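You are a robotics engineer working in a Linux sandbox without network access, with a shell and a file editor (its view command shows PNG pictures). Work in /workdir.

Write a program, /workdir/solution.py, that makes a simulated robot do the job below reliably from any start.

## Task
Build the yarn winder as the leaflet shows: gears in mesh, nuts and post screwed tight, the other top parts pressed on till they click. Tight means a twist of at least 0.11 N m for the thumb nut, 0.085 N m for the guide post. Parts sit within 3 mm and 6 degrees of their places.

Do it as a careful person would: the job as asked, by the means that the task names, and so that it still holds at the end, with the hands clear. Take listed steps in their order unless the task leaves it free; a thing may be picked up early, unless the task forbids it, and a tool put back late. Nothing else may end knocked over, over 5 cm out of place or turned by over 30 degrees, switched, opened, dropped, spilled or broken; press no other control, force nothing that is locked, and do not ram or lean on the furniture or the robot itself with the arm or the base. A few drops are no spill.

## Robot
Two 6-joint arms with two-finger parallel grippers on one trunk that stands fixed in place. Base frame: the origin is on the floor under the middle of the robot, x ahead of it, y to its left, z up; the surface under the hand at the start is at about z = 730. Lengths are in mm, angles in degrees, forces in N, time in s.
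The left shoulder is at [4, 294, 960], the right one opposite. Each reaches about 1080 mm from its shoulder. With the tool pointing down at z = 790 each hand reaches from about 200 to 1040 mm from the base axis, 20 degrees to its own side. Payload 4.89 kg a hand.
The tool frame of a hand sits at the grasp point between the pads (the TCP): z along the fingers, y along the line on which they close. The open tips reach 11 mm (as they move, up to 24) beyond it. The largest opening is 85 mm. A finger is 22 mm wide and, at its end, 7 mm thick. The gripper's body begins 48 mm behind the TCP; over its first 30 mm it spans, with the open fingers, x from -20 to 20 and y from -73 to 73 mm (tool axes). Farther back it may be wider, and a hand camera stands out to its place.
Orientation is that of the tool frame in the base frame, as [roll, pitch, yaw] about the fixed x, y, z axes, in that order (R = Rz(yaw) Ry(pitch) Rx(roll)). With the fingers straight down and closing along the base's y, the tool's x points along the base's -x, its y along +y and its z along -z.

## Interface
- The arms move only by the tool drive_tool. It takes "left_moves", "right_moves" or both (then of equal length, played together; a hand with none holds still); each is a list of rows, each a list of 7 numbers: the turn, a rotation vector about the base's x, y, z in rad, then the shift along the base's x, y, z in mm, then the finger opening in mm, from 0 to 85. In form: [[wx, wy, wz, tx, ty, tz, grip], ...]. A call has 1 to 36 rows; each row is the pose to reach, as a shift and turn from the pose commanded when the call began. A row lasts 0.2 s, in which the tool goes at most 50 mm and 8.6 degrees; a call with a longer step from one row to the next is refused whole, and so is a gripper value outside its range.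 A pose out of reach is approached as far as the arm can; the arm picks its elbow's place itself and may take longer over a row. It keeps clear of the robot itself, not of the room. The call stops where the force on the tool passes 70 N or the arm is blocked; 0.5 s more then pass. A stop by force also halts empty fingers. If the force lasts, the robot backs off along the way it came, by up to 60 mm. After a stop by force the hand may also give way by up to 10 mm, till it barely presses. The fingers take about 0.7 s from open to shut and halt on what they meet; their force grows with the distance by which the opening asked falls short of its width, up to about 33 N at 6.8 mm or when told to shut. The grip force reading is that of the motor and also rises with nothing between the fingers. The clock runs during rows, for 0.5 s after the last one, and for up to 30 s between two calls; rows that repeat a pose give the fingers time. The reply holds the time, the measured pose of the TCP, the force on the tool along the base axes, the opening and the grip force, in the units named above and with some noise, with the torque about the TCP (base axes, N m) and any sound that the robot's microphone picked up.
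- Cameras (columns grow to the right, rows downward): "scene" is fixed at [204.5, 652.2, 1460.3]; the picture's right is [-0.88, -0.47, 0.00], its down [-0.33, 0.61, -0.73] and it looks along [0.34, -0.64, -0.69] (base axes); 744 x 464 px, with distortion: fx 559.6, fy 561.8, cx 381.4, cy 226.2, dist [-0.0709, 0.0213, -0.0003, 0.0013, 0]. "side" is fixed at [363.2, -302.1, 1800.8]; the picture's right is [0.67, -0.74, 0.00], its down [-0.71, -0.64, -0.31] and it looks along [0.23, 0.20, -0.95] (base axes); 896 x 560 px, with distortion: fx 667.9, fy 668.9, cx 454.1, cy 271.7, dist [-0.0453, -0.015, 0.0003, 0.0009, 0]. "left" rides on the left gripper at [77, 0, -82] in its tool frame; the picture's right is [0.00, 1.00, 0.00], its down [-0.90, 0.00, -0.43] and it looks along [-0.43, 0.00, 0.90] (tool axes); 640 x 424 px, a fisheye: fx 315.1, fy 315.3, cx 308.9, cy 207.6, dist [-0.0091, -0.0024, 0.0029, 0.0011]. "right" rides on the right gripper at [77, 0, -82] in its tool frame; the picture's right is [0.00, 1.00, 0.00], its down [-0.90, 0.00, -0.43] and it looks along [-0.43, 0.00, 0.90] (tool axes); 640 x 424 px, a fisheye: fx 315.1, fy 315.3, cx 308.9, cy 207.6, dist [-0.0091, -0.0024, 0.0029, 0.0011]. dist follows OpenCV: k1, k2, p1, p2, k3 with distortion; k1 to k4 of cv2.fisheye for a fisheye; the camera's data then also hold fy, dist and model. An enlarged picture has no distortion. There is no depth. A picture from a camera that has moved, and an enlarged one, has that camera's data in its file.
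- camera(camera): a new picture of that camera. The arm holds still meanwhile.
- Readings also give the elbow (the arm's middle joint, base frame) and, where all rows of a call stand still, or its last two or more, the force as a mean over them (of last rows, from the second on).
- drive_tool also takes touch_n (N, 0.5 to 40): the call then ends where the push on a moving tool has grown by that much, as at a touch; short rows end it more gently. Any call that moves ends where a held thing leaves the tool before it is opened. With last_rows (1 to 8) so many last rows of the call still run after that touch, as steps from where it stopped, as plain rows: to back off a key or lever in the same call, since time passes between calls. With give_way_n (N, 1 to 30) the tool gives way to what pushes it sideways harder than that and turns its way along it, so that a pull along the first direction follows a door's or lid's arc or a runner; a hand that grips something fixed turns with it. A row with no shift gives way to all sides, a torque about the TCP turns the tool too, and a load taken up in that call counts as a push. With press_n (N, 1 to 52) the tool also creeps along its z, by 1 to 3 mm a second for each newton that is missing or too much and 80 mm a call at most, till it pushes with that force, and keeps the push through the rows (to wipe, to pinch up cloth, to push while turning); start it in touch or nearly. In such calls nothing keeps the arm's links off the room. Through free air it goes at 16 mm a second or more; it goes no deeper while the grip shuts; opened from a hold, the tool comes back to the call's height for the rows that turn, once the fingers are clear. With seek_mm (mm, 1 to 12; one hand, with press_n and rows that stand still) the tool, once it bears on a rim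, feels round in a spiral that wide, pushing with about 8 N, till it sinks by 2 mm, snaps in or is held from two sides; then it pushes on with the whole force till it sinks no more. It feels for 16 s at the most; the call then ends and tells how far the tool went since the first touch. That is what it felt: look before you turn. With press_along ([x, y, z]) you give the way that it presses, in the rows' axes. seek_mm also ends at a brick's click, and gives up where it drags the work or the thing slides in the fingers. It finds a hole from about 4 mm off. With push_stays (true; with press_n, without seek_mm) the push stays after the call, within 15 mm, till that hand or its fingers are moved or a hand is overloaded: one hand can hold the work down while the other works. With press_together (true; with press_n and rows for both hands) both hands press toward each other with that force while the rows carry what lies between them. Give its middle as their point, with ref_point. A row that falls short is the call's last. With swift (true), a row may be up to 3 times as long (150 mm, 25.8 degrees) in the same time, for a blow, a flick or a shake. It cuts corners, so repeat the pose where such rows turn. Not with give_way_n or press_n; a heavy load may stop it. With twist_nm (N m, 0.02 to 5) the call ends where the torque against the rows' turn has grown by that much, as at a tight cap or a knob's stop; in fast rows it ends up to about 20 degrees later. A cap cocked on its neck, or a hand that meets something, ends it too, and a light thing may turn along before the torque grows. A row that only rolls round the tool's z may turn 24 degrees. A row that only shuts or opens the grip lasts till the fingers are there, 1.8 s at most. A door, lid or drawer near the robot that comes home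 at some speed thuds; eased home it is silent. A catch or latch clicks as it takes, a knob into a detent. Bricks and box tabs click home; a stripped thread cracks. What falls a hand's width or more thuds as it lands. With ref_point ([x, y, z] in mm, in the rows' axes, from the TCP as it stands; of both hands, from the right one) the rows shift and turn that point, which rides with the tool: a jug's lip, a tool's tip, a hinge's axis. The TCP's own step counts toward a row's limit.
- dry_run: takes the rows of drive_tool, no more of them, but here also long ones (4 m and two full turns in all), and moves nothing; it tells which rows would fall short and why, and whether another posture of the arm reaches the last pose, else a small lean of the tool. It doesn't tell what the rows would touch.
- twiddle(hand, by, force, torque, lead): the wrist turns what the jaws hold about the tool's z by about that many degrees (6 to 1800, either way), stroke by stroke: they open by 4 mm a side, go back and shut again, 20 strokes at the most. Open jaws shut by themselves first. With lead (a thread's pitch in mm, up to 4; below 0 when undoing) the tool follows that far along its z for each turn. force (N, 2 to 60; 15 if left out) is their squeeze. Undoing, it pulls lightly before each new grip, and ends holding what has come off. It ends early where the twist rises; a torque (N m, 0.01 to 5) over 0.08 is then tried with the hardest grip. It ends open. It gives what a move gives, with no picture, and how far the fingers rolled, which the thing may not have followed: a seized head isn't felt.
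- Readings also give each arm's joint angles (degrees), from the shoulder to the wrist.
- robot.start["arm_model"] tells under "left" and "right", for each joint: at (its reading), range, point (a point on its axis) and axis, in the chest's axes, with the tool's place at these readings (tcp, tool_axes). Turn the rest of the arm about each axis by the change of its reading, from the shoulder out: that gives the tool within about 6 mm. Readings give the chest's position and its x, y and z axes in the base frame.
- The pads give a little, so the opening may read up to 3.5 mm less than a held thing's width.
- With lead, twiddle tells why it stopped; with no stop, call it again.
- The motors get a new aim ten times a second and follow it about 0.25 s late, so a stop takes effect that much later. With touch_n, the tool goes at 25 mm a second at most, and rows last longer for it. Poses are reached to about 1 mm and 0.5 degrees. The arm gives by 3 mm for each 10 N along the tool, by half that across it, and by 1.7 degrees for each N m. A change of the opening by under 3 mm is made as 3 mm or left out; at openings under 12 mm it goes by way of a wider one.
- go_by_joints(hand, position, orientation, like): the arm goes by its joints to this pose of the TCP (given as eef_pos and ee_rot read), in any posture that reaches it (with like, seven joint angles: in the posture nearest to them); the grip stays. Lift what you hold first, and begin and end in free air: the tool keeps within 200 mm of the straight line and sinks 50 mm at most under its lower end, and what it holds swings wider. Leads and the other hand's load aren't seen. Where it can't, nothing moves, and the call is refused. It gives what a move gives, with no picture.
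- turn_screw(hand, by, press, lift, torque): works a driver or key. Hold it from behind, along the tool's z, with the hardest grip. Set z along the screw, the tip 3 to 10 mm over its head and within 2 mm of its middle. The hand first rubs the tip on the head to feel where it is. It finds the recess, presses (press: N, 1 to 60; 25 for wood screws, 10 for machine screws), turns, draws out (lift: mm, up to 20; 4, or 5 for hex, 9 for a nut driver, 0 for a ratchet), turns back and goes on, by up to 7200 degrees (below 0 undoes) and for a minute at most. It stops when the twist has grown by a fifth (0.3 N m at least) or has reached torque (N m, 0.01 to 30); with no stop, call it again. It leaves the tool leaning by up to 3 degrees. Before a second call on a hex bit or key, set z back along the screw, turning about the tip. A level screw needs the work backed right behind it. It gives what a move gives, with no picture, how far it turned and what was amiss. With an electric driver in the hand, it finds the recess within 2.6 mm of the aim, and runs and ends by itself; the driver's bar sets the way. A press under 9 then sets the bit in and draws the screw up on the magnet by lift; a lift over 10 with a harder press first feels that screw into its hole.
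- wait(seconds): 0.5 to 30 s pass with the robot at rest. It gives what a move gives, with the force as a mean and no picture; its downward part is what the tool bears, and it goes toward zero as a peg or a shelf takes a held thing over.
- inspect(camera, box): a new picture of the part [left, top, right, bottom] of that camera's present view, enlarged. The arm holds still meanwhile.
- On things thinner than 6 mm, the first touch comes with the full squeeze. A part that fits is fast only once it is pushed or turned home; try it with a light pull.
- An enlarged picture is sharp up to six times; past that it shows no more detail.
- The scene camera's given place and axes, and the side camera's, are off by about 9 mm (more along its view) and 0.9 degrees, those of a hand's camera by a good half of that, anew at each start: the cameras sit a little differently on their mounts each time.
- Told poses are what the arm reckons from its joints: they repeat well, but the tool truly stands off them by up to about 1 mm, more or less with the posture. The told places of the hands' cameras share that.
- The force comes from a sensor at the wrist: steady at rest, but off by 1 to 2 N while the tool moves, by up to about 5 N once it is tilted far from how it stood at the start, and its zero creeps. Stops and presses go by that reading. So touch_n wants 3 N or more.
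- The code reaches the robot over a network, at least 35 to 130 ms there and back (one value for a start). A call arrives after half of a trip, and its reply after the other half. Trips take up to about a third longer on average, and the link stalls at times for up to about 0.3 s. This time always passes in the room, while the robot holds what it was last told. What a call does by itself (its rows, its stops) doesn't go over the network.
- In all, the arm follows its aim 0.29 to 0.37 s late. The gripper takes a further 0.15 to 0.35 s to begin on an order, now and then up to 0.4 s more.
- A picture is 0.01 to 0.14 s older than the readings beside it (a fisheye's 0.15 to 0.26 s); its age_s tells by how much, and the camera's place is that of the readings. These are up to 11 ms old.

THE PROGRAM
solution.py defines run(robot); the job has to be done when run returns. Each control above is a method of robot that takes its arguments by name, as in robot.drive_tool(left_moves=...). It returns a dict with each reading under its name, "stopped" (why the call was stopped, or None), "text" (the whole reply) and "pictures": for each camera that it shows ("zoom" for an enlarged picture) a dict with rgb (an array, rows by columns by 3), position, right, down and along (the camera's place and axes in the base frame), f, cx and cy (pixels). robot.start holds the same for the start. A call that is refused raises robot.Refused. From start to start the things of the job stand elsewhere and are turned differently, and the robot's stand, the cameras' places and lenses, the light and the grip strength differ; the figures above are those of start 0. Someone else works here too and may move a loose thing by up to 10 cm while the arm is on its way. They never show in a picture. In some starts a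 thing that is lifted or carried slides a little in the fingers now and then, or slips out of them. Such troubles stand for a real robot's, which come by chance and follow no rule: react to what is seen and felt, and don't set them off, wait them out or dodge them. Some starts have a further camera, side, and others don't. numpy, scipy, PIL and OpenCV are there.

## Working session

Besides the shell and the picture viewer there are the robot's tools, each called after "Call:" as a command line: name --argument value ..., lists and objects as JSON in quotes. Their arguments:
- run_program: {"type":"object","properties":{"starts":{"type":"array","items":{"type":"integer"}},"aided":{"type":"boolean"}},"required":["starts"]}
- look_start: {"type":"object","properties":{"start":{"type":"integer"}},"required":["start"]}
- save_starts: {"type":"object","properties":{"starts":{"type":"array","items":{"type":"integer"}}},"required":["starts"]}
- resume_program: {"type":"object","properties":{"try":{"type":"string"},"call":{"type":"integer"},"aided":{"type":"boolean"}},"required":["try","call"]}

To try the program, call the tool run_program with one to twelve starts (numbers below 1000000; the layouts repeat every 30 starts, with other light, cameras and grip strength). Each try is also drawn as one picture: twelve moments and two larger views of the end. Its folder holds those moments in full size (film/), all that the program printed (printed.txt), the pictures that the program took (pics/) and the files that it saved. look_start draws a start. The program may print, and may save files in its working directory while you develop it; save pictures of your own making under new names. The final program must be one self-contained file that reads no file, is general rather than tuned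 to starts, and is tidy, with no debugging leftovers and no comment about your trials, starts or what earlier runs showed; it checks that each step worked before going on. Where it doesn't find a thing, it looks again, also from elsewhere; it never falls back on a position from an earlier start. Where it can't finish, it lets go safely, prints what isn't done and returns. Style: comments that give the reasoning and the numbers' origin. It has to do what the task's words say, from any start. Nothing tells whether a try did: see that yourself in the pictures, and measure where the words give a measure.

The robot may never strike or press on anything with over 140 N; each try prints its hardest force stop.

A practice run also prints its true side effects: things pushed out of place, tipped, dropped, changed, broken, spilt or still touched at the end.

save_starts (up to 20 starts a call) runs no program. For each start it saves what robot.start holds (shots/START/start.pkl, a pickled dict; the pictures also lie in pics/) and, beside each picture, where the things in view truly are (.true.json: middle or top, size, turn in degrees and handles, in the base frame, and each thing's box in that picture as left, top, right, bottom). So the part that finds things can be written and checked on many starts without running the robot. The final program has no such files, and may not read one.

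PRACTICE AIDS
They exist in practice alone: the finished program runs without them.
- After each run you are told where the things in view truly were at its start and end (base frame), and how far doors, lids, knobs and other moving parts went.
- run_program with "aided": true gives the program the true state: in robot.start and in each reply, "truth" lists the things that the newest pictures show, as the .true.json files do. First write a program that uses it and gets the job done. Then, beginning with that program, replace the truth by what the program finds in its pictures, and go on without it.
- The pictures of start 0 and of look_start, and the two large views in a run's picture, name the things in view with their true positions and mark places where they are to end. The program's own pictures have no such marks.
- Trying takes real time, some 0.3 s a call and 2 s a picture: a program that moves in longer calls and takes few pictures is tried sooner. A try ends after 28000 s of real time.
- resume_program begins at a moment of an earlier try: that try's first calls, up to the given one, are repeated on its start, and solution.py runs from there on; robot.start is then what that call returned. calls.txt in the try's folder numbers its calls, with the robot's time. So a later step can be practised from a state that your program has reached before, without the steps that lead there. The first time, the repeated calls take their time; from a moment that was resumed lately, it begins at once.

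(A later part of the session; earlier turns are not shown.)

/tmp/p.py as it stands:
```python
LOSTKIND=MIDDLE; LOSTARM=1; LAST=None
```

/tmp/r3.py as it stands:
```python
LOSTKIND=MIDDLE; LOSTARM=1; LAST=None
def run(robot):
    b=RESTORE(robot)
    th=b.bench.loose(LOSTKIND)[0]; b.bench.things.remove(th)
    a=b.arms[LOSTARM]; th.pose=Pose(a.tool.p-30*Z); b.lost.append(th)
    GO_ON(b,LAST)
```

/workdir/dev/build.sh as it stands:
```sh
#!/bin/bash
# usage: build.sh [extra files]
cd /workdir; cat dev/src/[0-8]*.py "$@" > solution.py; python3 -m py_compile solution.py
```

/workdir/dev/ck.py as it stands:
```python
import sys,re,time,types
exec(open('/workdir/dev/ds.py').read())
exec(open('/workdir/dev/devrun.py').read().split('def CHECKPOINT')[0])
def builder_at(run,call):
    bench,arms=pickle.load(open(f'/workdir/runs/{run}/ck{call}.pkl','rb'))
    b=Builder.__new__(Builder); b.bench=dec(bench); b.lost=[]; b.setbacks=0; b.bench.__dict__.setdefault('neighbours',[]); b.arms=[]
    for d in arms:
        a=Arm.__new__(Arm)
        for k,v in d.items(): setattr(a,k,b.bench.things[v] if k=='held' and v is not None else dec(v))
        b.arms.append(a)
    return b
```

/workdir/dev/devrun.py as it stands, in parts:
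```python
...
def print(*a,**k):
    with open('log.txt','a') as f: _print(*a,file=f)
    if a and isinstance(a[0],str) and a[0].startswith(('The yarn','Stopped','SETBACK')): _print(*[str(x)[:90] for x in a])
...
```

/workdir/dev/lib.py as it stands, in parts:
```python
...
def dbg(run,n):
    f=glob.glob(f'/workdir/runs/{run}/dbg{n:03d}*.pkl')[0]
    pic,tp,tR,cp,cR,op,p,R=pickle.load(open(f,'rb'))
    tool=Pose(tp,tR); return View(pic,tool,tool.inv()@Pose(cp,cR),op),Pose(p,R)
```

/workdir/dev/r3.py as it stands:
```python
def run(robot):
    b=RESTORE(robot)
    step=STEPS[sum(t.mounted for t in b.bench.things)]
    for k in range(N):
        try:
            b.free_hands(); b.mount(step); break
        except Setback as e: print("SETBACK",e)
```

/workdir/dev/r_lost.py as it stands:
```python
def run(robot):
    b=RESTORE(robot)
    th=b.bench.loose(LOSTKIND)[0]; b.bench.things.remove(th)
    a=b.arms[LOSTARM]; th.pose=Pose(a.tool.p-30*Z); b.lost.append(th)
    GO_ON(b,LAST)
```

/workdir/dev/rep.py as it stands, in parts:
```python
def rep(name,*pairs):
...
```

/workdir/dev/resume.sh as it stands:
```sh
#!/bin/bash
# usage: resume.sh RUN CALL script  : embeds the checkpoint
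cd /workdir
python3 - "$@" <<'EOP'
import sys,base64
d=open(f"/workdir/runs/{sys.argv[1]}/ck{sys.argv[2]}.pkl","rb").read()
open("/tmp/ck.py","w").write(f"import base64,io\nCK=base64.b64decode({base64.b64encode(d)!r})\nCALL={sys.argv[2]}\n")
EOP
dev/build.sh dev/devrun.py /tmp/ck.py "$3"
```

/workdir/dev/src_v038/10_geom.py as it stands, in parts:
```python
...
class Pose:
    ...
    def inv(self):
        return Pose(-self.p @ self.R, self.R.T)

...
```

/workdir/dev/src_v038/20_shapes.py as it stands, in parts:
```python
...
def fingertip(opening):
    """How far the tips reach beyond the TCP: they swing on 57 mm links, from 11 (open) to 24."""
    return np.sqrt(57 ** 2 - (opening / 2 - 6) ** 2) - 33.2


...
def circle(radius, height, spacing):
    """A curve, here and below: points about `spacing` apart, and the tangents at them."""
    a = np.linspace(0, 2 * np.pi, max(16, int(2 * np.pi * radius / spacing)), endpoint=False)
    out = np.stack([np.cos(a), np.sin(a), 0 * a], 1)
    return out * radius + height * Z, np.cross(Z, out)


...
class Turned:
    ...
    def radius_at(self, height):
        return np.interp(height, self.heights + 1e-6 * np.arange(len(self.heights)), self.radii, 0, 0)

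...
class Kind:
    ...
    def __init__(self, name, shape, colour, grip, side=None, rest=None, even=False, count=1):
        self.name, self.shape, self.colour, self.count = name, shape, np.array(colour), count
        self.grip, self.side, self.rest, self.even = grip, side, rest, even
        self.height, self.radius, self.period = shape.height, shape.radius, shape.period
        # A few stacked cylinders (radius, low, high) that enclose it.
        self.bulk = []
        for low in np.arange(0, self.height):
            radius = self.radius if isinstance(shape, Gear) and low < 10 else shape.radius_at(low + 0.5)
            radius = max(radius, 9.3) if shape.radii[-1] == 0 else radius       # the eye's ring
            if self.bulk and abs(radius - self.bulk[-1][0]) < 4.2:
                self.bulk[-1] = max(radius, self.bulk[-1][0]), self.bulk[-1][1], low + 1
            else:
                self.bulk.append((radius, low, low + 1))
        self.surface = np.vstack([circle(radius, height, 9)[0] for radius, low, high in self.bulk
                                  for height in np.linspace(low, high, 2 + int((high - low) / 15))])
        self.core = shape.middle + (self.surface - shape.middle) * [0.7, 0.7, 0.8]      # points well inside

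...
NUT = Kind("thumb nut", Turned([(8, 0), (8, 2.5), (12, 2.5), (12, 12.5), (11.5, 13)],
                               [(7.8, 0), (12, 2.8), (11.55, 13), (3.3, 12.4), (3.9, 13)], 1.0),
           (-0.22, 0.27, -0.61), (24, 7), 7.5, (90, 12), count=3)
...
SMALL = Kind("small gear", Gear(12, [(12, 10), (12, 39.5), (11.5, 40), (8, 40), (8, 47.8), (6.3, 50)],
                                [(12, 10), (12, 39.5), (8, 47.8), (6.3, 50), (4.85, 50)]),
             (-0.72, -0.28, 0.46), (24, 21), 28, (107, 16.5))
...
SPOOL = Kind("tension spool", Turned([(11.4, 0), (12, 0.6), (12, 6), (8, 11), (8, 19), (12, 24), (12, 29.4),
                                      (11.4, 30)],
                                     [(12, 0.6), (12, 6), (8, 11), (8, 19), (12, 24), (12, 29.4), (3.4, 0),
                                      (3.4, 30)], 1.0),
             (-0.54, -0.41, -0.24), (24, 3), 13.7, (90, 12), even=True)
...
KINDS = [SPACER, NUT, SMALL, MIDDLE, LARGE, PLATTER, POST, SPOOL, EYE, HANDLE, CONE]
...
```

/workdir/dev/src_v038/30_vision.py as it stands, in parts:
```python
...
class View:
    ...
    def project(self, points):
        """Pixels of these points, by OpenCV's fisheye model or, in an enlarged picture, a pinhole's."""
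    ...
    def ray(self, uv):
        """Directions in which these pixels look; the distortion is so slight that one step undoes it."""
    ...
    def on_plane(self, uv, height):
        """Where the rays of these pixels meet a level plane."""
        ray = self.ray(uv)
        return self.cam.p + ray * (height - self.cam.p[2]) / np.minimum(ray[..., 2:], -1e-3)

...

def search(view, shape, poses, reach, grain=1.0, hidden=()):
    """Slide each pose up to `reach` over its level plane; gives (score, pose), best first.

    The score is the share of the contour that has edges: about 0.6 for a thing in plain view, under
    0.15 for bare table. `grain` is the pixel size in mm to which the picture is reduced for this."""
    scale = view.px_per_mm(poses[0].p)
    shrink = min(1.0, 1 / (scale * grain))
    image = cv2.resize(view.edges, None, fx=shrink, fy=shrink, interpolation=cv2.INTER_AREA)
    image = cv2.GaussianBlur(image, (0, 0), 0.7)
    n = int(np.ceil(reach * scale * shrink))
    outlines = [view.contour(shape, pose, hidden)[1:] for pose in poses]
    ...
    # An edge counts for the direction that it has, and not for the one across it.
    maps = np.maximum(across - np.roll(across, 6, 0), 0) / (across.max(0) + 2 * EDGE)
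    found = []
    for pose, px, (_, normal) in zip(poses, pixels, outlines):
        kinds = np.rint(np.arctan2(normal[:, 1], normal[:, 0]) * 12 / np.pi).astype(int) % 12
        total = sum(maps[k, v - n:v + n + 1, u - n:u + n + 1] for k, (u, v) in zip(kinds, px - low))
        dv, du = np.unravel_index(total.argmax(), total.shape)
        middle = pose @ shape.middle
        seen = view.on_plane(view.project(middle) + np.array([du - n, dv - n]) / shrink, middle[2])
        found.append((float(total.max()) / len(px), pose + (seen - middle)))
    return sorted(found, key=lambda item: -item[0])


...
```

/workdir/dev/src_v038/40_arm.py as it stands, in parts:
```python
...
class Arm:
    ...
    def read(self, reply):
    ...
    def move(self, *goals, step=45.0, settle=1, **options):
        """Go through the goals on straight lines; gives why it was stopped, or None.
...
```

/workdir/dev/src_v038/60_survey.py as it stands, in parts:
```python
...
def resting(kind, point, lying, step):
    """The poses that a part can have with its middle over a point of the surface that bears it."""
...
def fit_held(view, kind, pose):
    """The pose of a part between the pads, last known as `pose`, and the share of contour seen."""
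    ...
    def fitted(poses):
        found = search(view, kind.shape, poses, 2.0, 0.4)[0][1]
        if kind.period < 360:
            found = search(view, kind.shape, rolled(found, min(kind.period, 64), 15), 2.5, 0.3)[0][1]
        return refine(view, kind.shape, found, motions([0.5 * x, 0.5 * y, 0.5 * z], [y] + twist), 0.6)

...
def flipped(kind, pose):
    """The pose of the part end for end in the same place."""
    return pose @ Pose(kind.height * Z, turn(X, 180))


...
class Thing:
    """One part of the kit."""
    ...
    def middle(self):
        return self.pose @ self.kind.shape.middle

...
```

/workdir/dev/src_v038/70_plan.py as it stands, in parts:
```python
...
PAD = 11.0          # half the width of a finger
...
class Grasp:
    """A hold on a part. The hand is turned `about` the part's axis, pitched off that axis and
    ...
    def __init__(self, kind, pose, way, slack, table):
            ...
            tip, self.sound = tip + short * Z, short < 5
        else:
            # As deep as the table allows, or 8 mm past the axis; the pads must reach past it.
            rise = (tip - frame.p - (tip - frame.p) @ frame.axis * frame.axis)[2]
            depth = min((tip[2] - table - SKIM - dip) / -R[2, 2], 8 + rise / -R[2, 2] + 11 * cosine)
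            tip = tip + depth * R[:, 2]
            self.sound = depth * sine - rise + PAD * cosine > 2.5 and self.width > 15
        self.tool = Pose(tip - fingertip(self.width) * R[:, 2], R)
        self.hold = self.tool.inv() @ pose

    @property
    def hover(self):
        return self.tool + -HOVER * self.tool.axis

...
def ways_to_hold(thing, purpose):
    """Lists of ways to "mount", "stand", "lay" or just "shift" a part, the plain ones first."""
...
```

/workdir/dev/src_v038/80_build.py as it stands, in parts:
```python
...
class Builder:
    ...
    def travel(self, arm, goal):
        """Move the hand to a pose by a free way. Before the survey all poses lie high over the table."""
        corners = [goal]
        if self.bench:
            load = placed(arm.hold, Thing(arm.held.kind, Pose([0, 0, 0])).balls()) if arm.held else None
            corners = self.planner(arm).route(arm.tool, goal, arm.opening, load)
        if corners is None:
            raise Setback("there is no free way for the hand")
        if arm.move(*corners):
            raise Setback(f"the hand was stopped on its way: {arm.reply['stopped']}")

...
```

View /tmp/o.png

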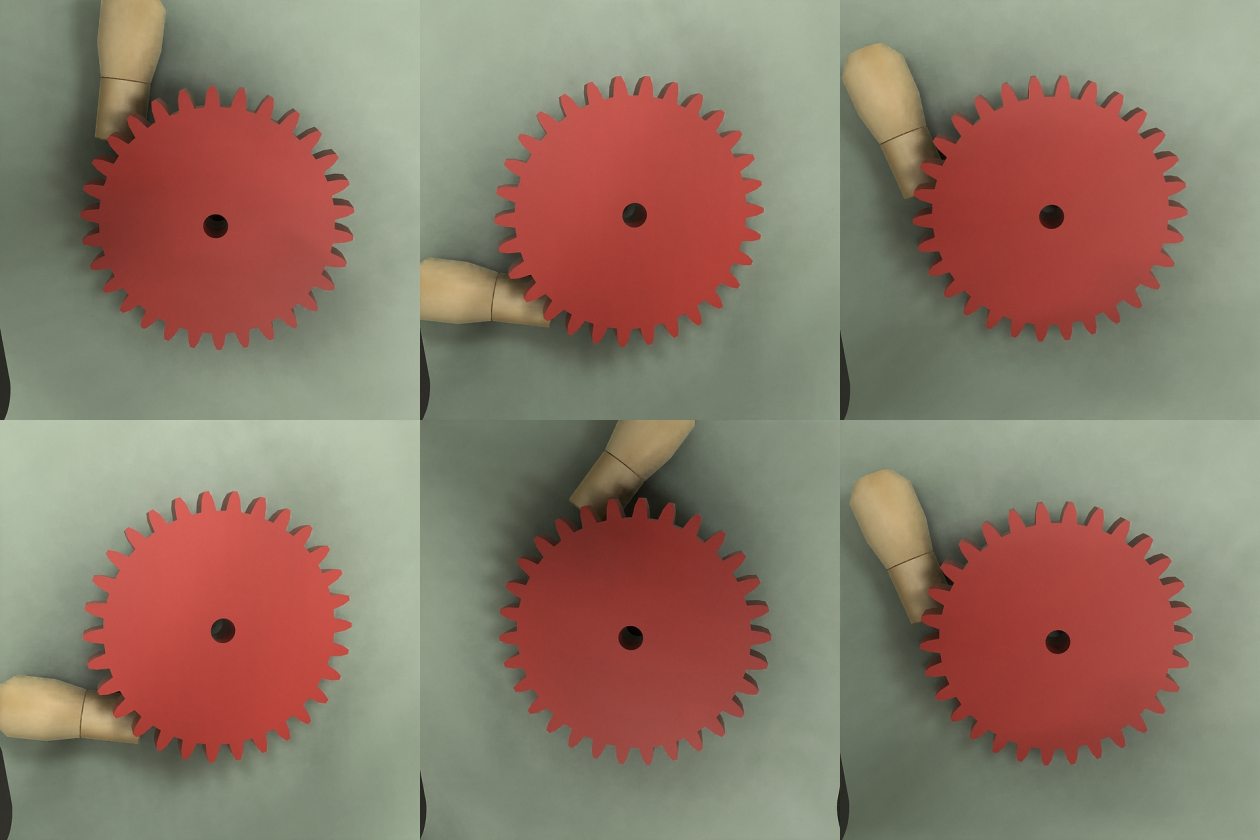

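```bash
cd /workdir && cat > /tmp/e.py <<'EOF'
exec(open('/workdir/dev/rep.py').read())
rep('20_shapes.py',('''        # A few stacked cylinders (radius, low, high) that enclose it.''','''            radius = max(radius, 9.3)'''),
'''        levels = np.arange(0, self.height)
        radii = np.where(isinstance(shape, Gear) & (levels < 10), self.radius, shape.radius_at(levels + 0.5))
        self.skin = np.vstack([circle(radius, low + 0.5, 4)[0] for radius, low in zip(radii, levels)])
        # A few stacked cylinders (radius, low, high) that enclose it.
        self.bulk = []
        for radius, low in zip(radii, levels):
''')
rep('70_plan.py','''        self.hold = self.tool.inv() @ pose
''','''        self.hold = self.tool.inv() @ pose
        # Slanting pads mustn't meet a wider stretch of the part first, such as a gear's teeth.
        x, y, z = (self.hold @ kind.skin).T
        self.sound &= not ((np.abs(x) < PAD) & (np.abs(y) > self.width / 2 + 1) & (z < fingertip(self.width))).any()
''')
rep('80_build.py','''        if arm.move(*corners):
''','''        # A part is carried at half speed, 11 cm/s, so that it won't roll far if it slips.
        if arm.move(*corners, step=22 if arm.held else 45):
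''')
EOF
python3 /tmp/e.py; cat > /tmp/a.py <<'EOF'
exec(open('/workdir/dev/ck.py').read())
# which ways does the new check strike out?
for kind in KINDS:
    for lying in ([False,True] if kind.rest else [False]):
        th=Thing(kind,resting(kind,np.array([500,0,730.]),lying,90)[0])
        for purpose in (['stand','shift'] if lying else ['mount','shift']+['lay']*(kind in(NUT,SPOOL))):
            pose=flipped(kind,th.pose) if purpose=='lay' else th.pose
            n=k=0; bad=[]
            for ways in ways_to_hold(th,purpose):
                for w in ways:
                    sk=kind.skin; kind.skin=sk[:0]; a=Grasp(kind,pose,w,14,730).sound; kind.skin=sk; b=Grasp(kind,pose,w,14,730).sound
                    n+=a; k+=b
                    if a and not b: bad.append(tuple(w)[:3])
            print(kind.name,lying,purpose,n,k,bad[:4])
EOF
python3 /tmp/a.py
```

```text
spacer False mount 24 24 []
spacer False shift 432 432 []
spacer True stand 1 1 []
spacer True shift 210 210 []
thumb nut False mount 24 24 []
thumb nut False shift 432 432 []
thumb nut False lay 24 24 []
thumb nut True stand 1 1 []
thumb nut True shift 210 210 []
small gear False mount 24 24 []
small gear False shift 432 432 []
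small gear True stand 1 1 []
small gear True shift 282 178 [(180, 118, 0), (180, 130, 0), (0, -118, 0), (0, -130, 0)]
middle gear False mount 24 24 []
middle gear False shift 432 432 []
large gear False mount 14 14 []
large gear False shift 252 250 [(0, 38, -5), (180, 38, -5)]
platter False mount 24 24 []
platter False shift 432 384 [(15, 26, -5), (15, -26, 5), (15, 38, -5), (30, 26, -5)]
guide post False mount 24 24 []
guide post False shift 432 432 []
guide post True stand 1 1 []
guide post True shift 238 238 []
tension spool False mount 24 24 []
tension spool False shift 432 432 []
tension spool False lay 24 24 []
tension spool True stand 1 1 []
tension spool True shift 336 260 [(188, 90, 0), (188, 90, -5), (188, 90, 5), (188, 76, 0)]
guide eye False mount 14 14 []
guide eye False shift 252 252 []
guide eye True stand 1 1 []
guide eye True shift 140 140 []
crank handle False mount 24 24 []
crank handle False shift 432 432 []
crank handle True stand 1 1 []
crank handle True shift 248 248 []
winding cone False mount 24 24 []
winding cone False shift 432 432 []
winding cone True stand 1 1 []
winding cone True shift 196 196 []
```

```bash
cd /workdir && cat > /tmp/e.py <<'EOF'
exec(open('/workdir/dev/rep.py').read())
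rep('70_plan.py','''        self.sound &= not ((np.abs(x) < PAD) & (np.abs(y) > self.width / 2 + 1) & (z < fingertip(self.width))).any()
''','''        between = (np.abs(x) < PAD) & (z < fingertip(self.width))
        self.sound &= way.endwise or not (np.abs(y[between]) > self.width / 2 + 1).any()
''')
EOF
python3 /tmp/e.py; python3 /tmp/a.py | grep -v "\[\]"; grep -n "checkpoint" runs/039_start97/log.txt | tail -2; sed -n 104,110p runs/039_start97/calls.txt; echo "LOSTKIND=SMALL; LOSTARM=1; LAST=5" > /tmp/p.py; cat /tmp/p.py dev/r_lost.py > /tmp/r3.py
```

```text
small gear True shift 282 178 [(180, 118, 0), (180, 130, 0), (0, -118, 0), (0, -130, 0)]
large gear False shift 252 250 [(0, 38, -5), (180, 38, -5)]
platter False shift 432 384 [(15, 26, -5), (15, -26, 5), (15, 38, -5), (30, 26, -5)]
59:== checkpoint put call 92 cpu 21
61:== checkpoint spacer on the tall axle call 95 cpu 22
104 181.6 s drive_tool
105 182.7 s drive_tool
106 182.8 s inspect
107 186.6 s drive_tool
108 188.1 s drive_tool
109 189.2 s drive_tool
110 190.3 s drive_tool
```

```bash
cd /workdir && dev/resume.sh 039_start97 95 /tmp/r3.py
```

```text
(no output)
```

Call:
resume_program --try "039_start97" --call 109 --aided true

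```text
start 97: the program ran to its end; ended at 375 s after 96 calls; force stops 0; side effects: none; picture: runs/040_start97/film.png
truly, at the start (base frame, mm): gear spacer middle [570.0, -319.0, 735.0], turned 38.0 degrees; gear spacer middle [527.0, -182.0, 735.0], turned 154.0 degrees; gear spacer middle [549.0, -475.0, 735.0], turned -138.0 degrees; large gear middle [736.0, -220.0, 745.0], turned 165.0 degrees; middle gear middle [422.0, -480.0, 741.0], turned -1.0 degrees; small gear middle [743.0, -394.0, 755.0], turned -44.0 degrees; thumb nut middle [690.0, 205.0, 736.0], turned -15.0 degrees; thumb nut middle [374.0, 57.0, 736.0], turned -129.0 degrees; thumb nut middle [491.0, 0.0, 736.0], turned 133.0 degrees; crank handle middle [398.0, -329.0, 741.0], turned 71.0 degrees; yarn platter middle [682.0, 117.0, 738.0], turned 15.0 degrees; winding cone middle [424.0, 236.0, 752.0], turned -169.0 degrees; tension spool middle [870.0, -417.0, 741.0], turned -86.0 degrees; guide post middle [466.0, 109.0, 740.0], turned -41.0 degrees; guide eye middle [768.0, -17.0, 738.0], turned 73.0 degrees
truly, at the end (base frame, mm): gear spacer middle [620.0, -132.0, 755.0], turned 82.0 degrees; gear spacer middle [620.0, -205.0, 755.0], turned 168.0 degrees; gear spacer middle [620.0, -86.0, 755.0], turned -131.0 degrees; large gear middle [736.0, -220.0, 745.0], turned 164.0 degrees; middle gear middle [620.0, -133.0, 771.0], turned 60.0 degrees; small gear middle [620.0, -86.0, 785.0], turned 152.0 degrees; thumb nut middle [690.0, 205.0, 736.0], turned -15.0 degrees; thumb nut middle [374.0, 57.0, 736.0], turned -129.0 degrees; thumb nut middle [491.0, 0.0, 736.0], turned 133.0 degrees; crank handle middle [398.0, -329.0, 741.0], turned 71.0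 degrees; yarn platter middle [682.0, 117.0, 738.0], turned 15.0 degrees; winding cone middle [424.0, 236.0, 752.0], turned -169.0 degrees; tension spool middle [870.0, -417.0, 741.0], turned -86.0 degrees; guide post middle [466.0, 109.0, 740.0], turned -41.0 degrees; guide eye middle [768.0, -17.0, 738.0], turned 73.0 degrees; braiding bobbin middle [555.0, 367.0, 748.0], turned -90.0 degrees
```

```bash
cd /workdir && cut -c1-200 runs/040_start97/log.txt | grep -v "same " | head -60
```

```text
perched small gear 1 8 0.38 [ 724.3 -139.2  744.3] T:[0.7 0.2 0.7] tilt 107/107 yaw -104.0/163
looked for small gear [] [[724.0, -139.0, 746.0]] 0
locate small gear right [ 724.2 -138.6  745.4] 0.47 T:[ 0.8 -0.4 -0.4] tilt 107/107 yaw -104.0/166
plan shift left (0, -104, 0, False, False) 32 [ 448. -124.  753.]
locate small gear left [ 723.8 -139.5  746. ] 0.44 T:[ 1.2  0.5 -1. ] tilt 107/107 yaw -104.0/166
grip 23.5 24.0 34.8 [-0.4 -0.1 -0.3] [0.1, -0.7, 1.3]
hold small gear 0.4 [ 1.35 -0.51  0.17] [ 0.7  0.2 -0.2] 23.5 T:[ 2.6  0.4 -0.4] tilt 107/107 yaw -104.0/168 dbg 2
hold small gear 0.41 [ 0.   -0.48  0.02] [-0.1  0.1  0. ] 23.5 T:[ 2.1 -1.8 -0.5] tilt 106/107 yaw -164.0/106 dbg 3
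set down [ 0.5 -0.4  0.1] True [0.4, -0.4, 1.4]
locate small gear right [ 454.5 -148.5  745.4] 0.47 T:[ 1.5 -0.5 -0.4] tilt 107/107 yaw -164.0/106
plan stand right (180, 58, 0, False, False) 38 [ 455. -147.  729.]
locate small gear right [ 456.7 -154.   745.3] 0.46 T:[-0.7  5.  -0.3] tilt 107/107 yaw -164.0/106
grip 24.1 24.0 34.8 [-0.3  0.2  0.2] [0.2, 0.8, 3.6]
hold small gear 0.18 [ 30.92  -1.97 -35.7 ] [ 2.8  0.2 -1.8] 24.1 T:[-17.1  49.9   0.2] tilt 107/107 yaw -162.0/95 dbg 4
hold small gear 0.32 [0.53 0.05 0.94] [ 0.4  0.4 -0.2] 24.1 T:[ 0.  -0.2 -5.5] tilt 3/0 yaw 151.0/-119 dbg 5
set down [ 0.  -0.2  7.6] True [0.3, -1.3, 2.3]
locate small gear right [ 453.1 -147.4  753.9] 0.56 T:[1.9 0.4 1.1] tilt 0/0 yaw 150.0/-1
plan mount right (45, 0, 0, False, False) 38 [619. -86. 759.]
locate small gear right [ 453.3 -147.6  753.9] 0.59 T:[1.7 0.6 1.1] tilt 0/0 yaw 150.0/-1
grip 23.1 24 35.4 [ 0.2  0.2 -0.5] [-0.7, -0.6, 1.1]
hold small gear 0.57 [ 0.82 -0.27  0.07] [0.  0.  1.4] 23.1 T:[1.3 1.6 1.4] tilt 0/1 yaw 150.0/-122 dbg 6
hold small gear 0.58 [-0.01 -0.21  0.05] [-0.   0.1 -0. ] 23.1 T:[1.7 0.9 1.1] tilt 1/0 yaw 152.0/-120 dbg 7
put on small gear on the tall axle right [4.000e-02 3.100e-01 5.716e+01] stopped in row 7 (right hand): the force on the tool changed by as much as was asked; the commanded pose now lies on the row's 
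put on small gear on the tall axle right [ 1.3  -0.14  0.06] stopped in row 2 (right hand): it sank and bears again, or is held from two sides; the commanded pose is now the measured one [-0.9, -0.2, 
== checkpoint put call 167 cpu 25
seen small gear on the tall axle [ 0.01 -0.05 -1.47] 2.1 0.47 T:[0.7 0.2 2.6] tilt 0/0 yaw 152.0/-118
== checkpoint small gear on the tall axle call 170 cpu 26
locate middle gear right [ 421.  -480.2  739.9] 0.71 T:[1.  0.2 1.1] tilt 0/0 yaw -1.0/-1
plan mount right (15, 0, 0, False, False) 40 [ 619. -132.  759.]
locate middle gear right [ 421.1 -480.2  739.9] 0.66 T:[0.9 0.2 1.1] tilt 0/0 yaw -1.0/-1
grip 25.8 26 35.4 [ 0.1 -0.3 -0.2] [0.3, -0.3, 0.0]
hold middle gear 0.7 [ 0.51 -0.04  0.05] [-0.  -0.1 -0.1] 25.8 T:[ 1.4 -0.4  1.3] tilt 0/0 yaw 0.0/-1 dbg 9
hold middle gear 0.69 [-0.04  0.   -0.1 ] [-0.  -0.4 -0. ] 25.8 T:[0.7 0.9 0.8] tilt 0/1 yaw 60.0/60 dbg 10
put on middle gear on the middle axle right [-0.63 -0.45 22.38] stopped in row 8 (right hand): the force on the tool changed by as much as was asked; the commanded pose now lies on the row's line, as 
put on middle gear on the middle axle right [-1.61 -1.09  0.08] stopped in row 2 (right hand): it sank and bears again, or is held from two sides; the commanded pose is now the measured one [0.1, 0.2,
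== checkpoint put call 187 cpu 27
seen middle gear on the middle axle [-0.03 -0.04 -2.36] 0.3 0.52 T:[ 0.7 -0.9  3.4] tilt 0/0 yaw 60.0/60
== checkpoint middle gear on the middle axle call 190 cpu 28
```

```bash
cd /workdir && cat > /tmp/e.py <<'EOF'
exec(open('/workdir/dev/rep.py').read())
rep('30_vision.py','''def search(view, shape, poses, reach, grain=1.0, hidden=()):
    """Slide each pose up to `reach` over its level plane; gives (score, pose), best first.
''','''def search(view, shape, poses, reach, grain=1.0, hidden=(), up=Z):
    """Slide each pose by up to `reach` at right angles to `up`; gives (score, pose), best first.
''','''        seen = view.on_plane(view.project(middle) + np.array([du - n, dv - n]) / shrink, middle[2])
''','''        ray = view.ray(view.project(middle) + np.array([du - n, dv - n]) / shrink)
        seen = view.cam.p + ray * ((middle - view.cam.p) @ up) / (ray @ up)
''')
rep('60_survey.py','''        found = search(view, kind.shape, poses, 2.0, 0.4)[0][1]
''','''        found = search(view, kind.shape, poses, 2.0, 0.4, up=z)[0][1]
''','''min(kind.period, 64), 15), 2.5, 0.3)[0][1]''','''min(kind.period, 64), 15), 2.5, 0.3, up=z)[0][1]''')
EOF
python3 /tmp/e.py; cat > /tmp/a.py <<'EOF'
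exec(open('/workdir/dev/lib.py').read())
view,pose=dbg('040_start97',4)
view2,pose2=dbg('040_start97',5)
hold=view2.tool.inv()@pose2
p,s=fit_held(view,SMALL,view.tool@hold); print(s,((view.tool.inv()@p).p-hold.p).round(1))
EOF
python3 /tmp/a.py; dev/build.sh dev/devrun.py; cp -r dev/src dev/src_v041
```

```text
   same 0.33 slid 0.4 [-0.2 -0.1  1.4] 0.02
   same 0.4 slid 0.44 [ 3.7 -0.1  3.9] 0.01
0.44253262961837614 [ 8.3 -0.2  9.3]
```

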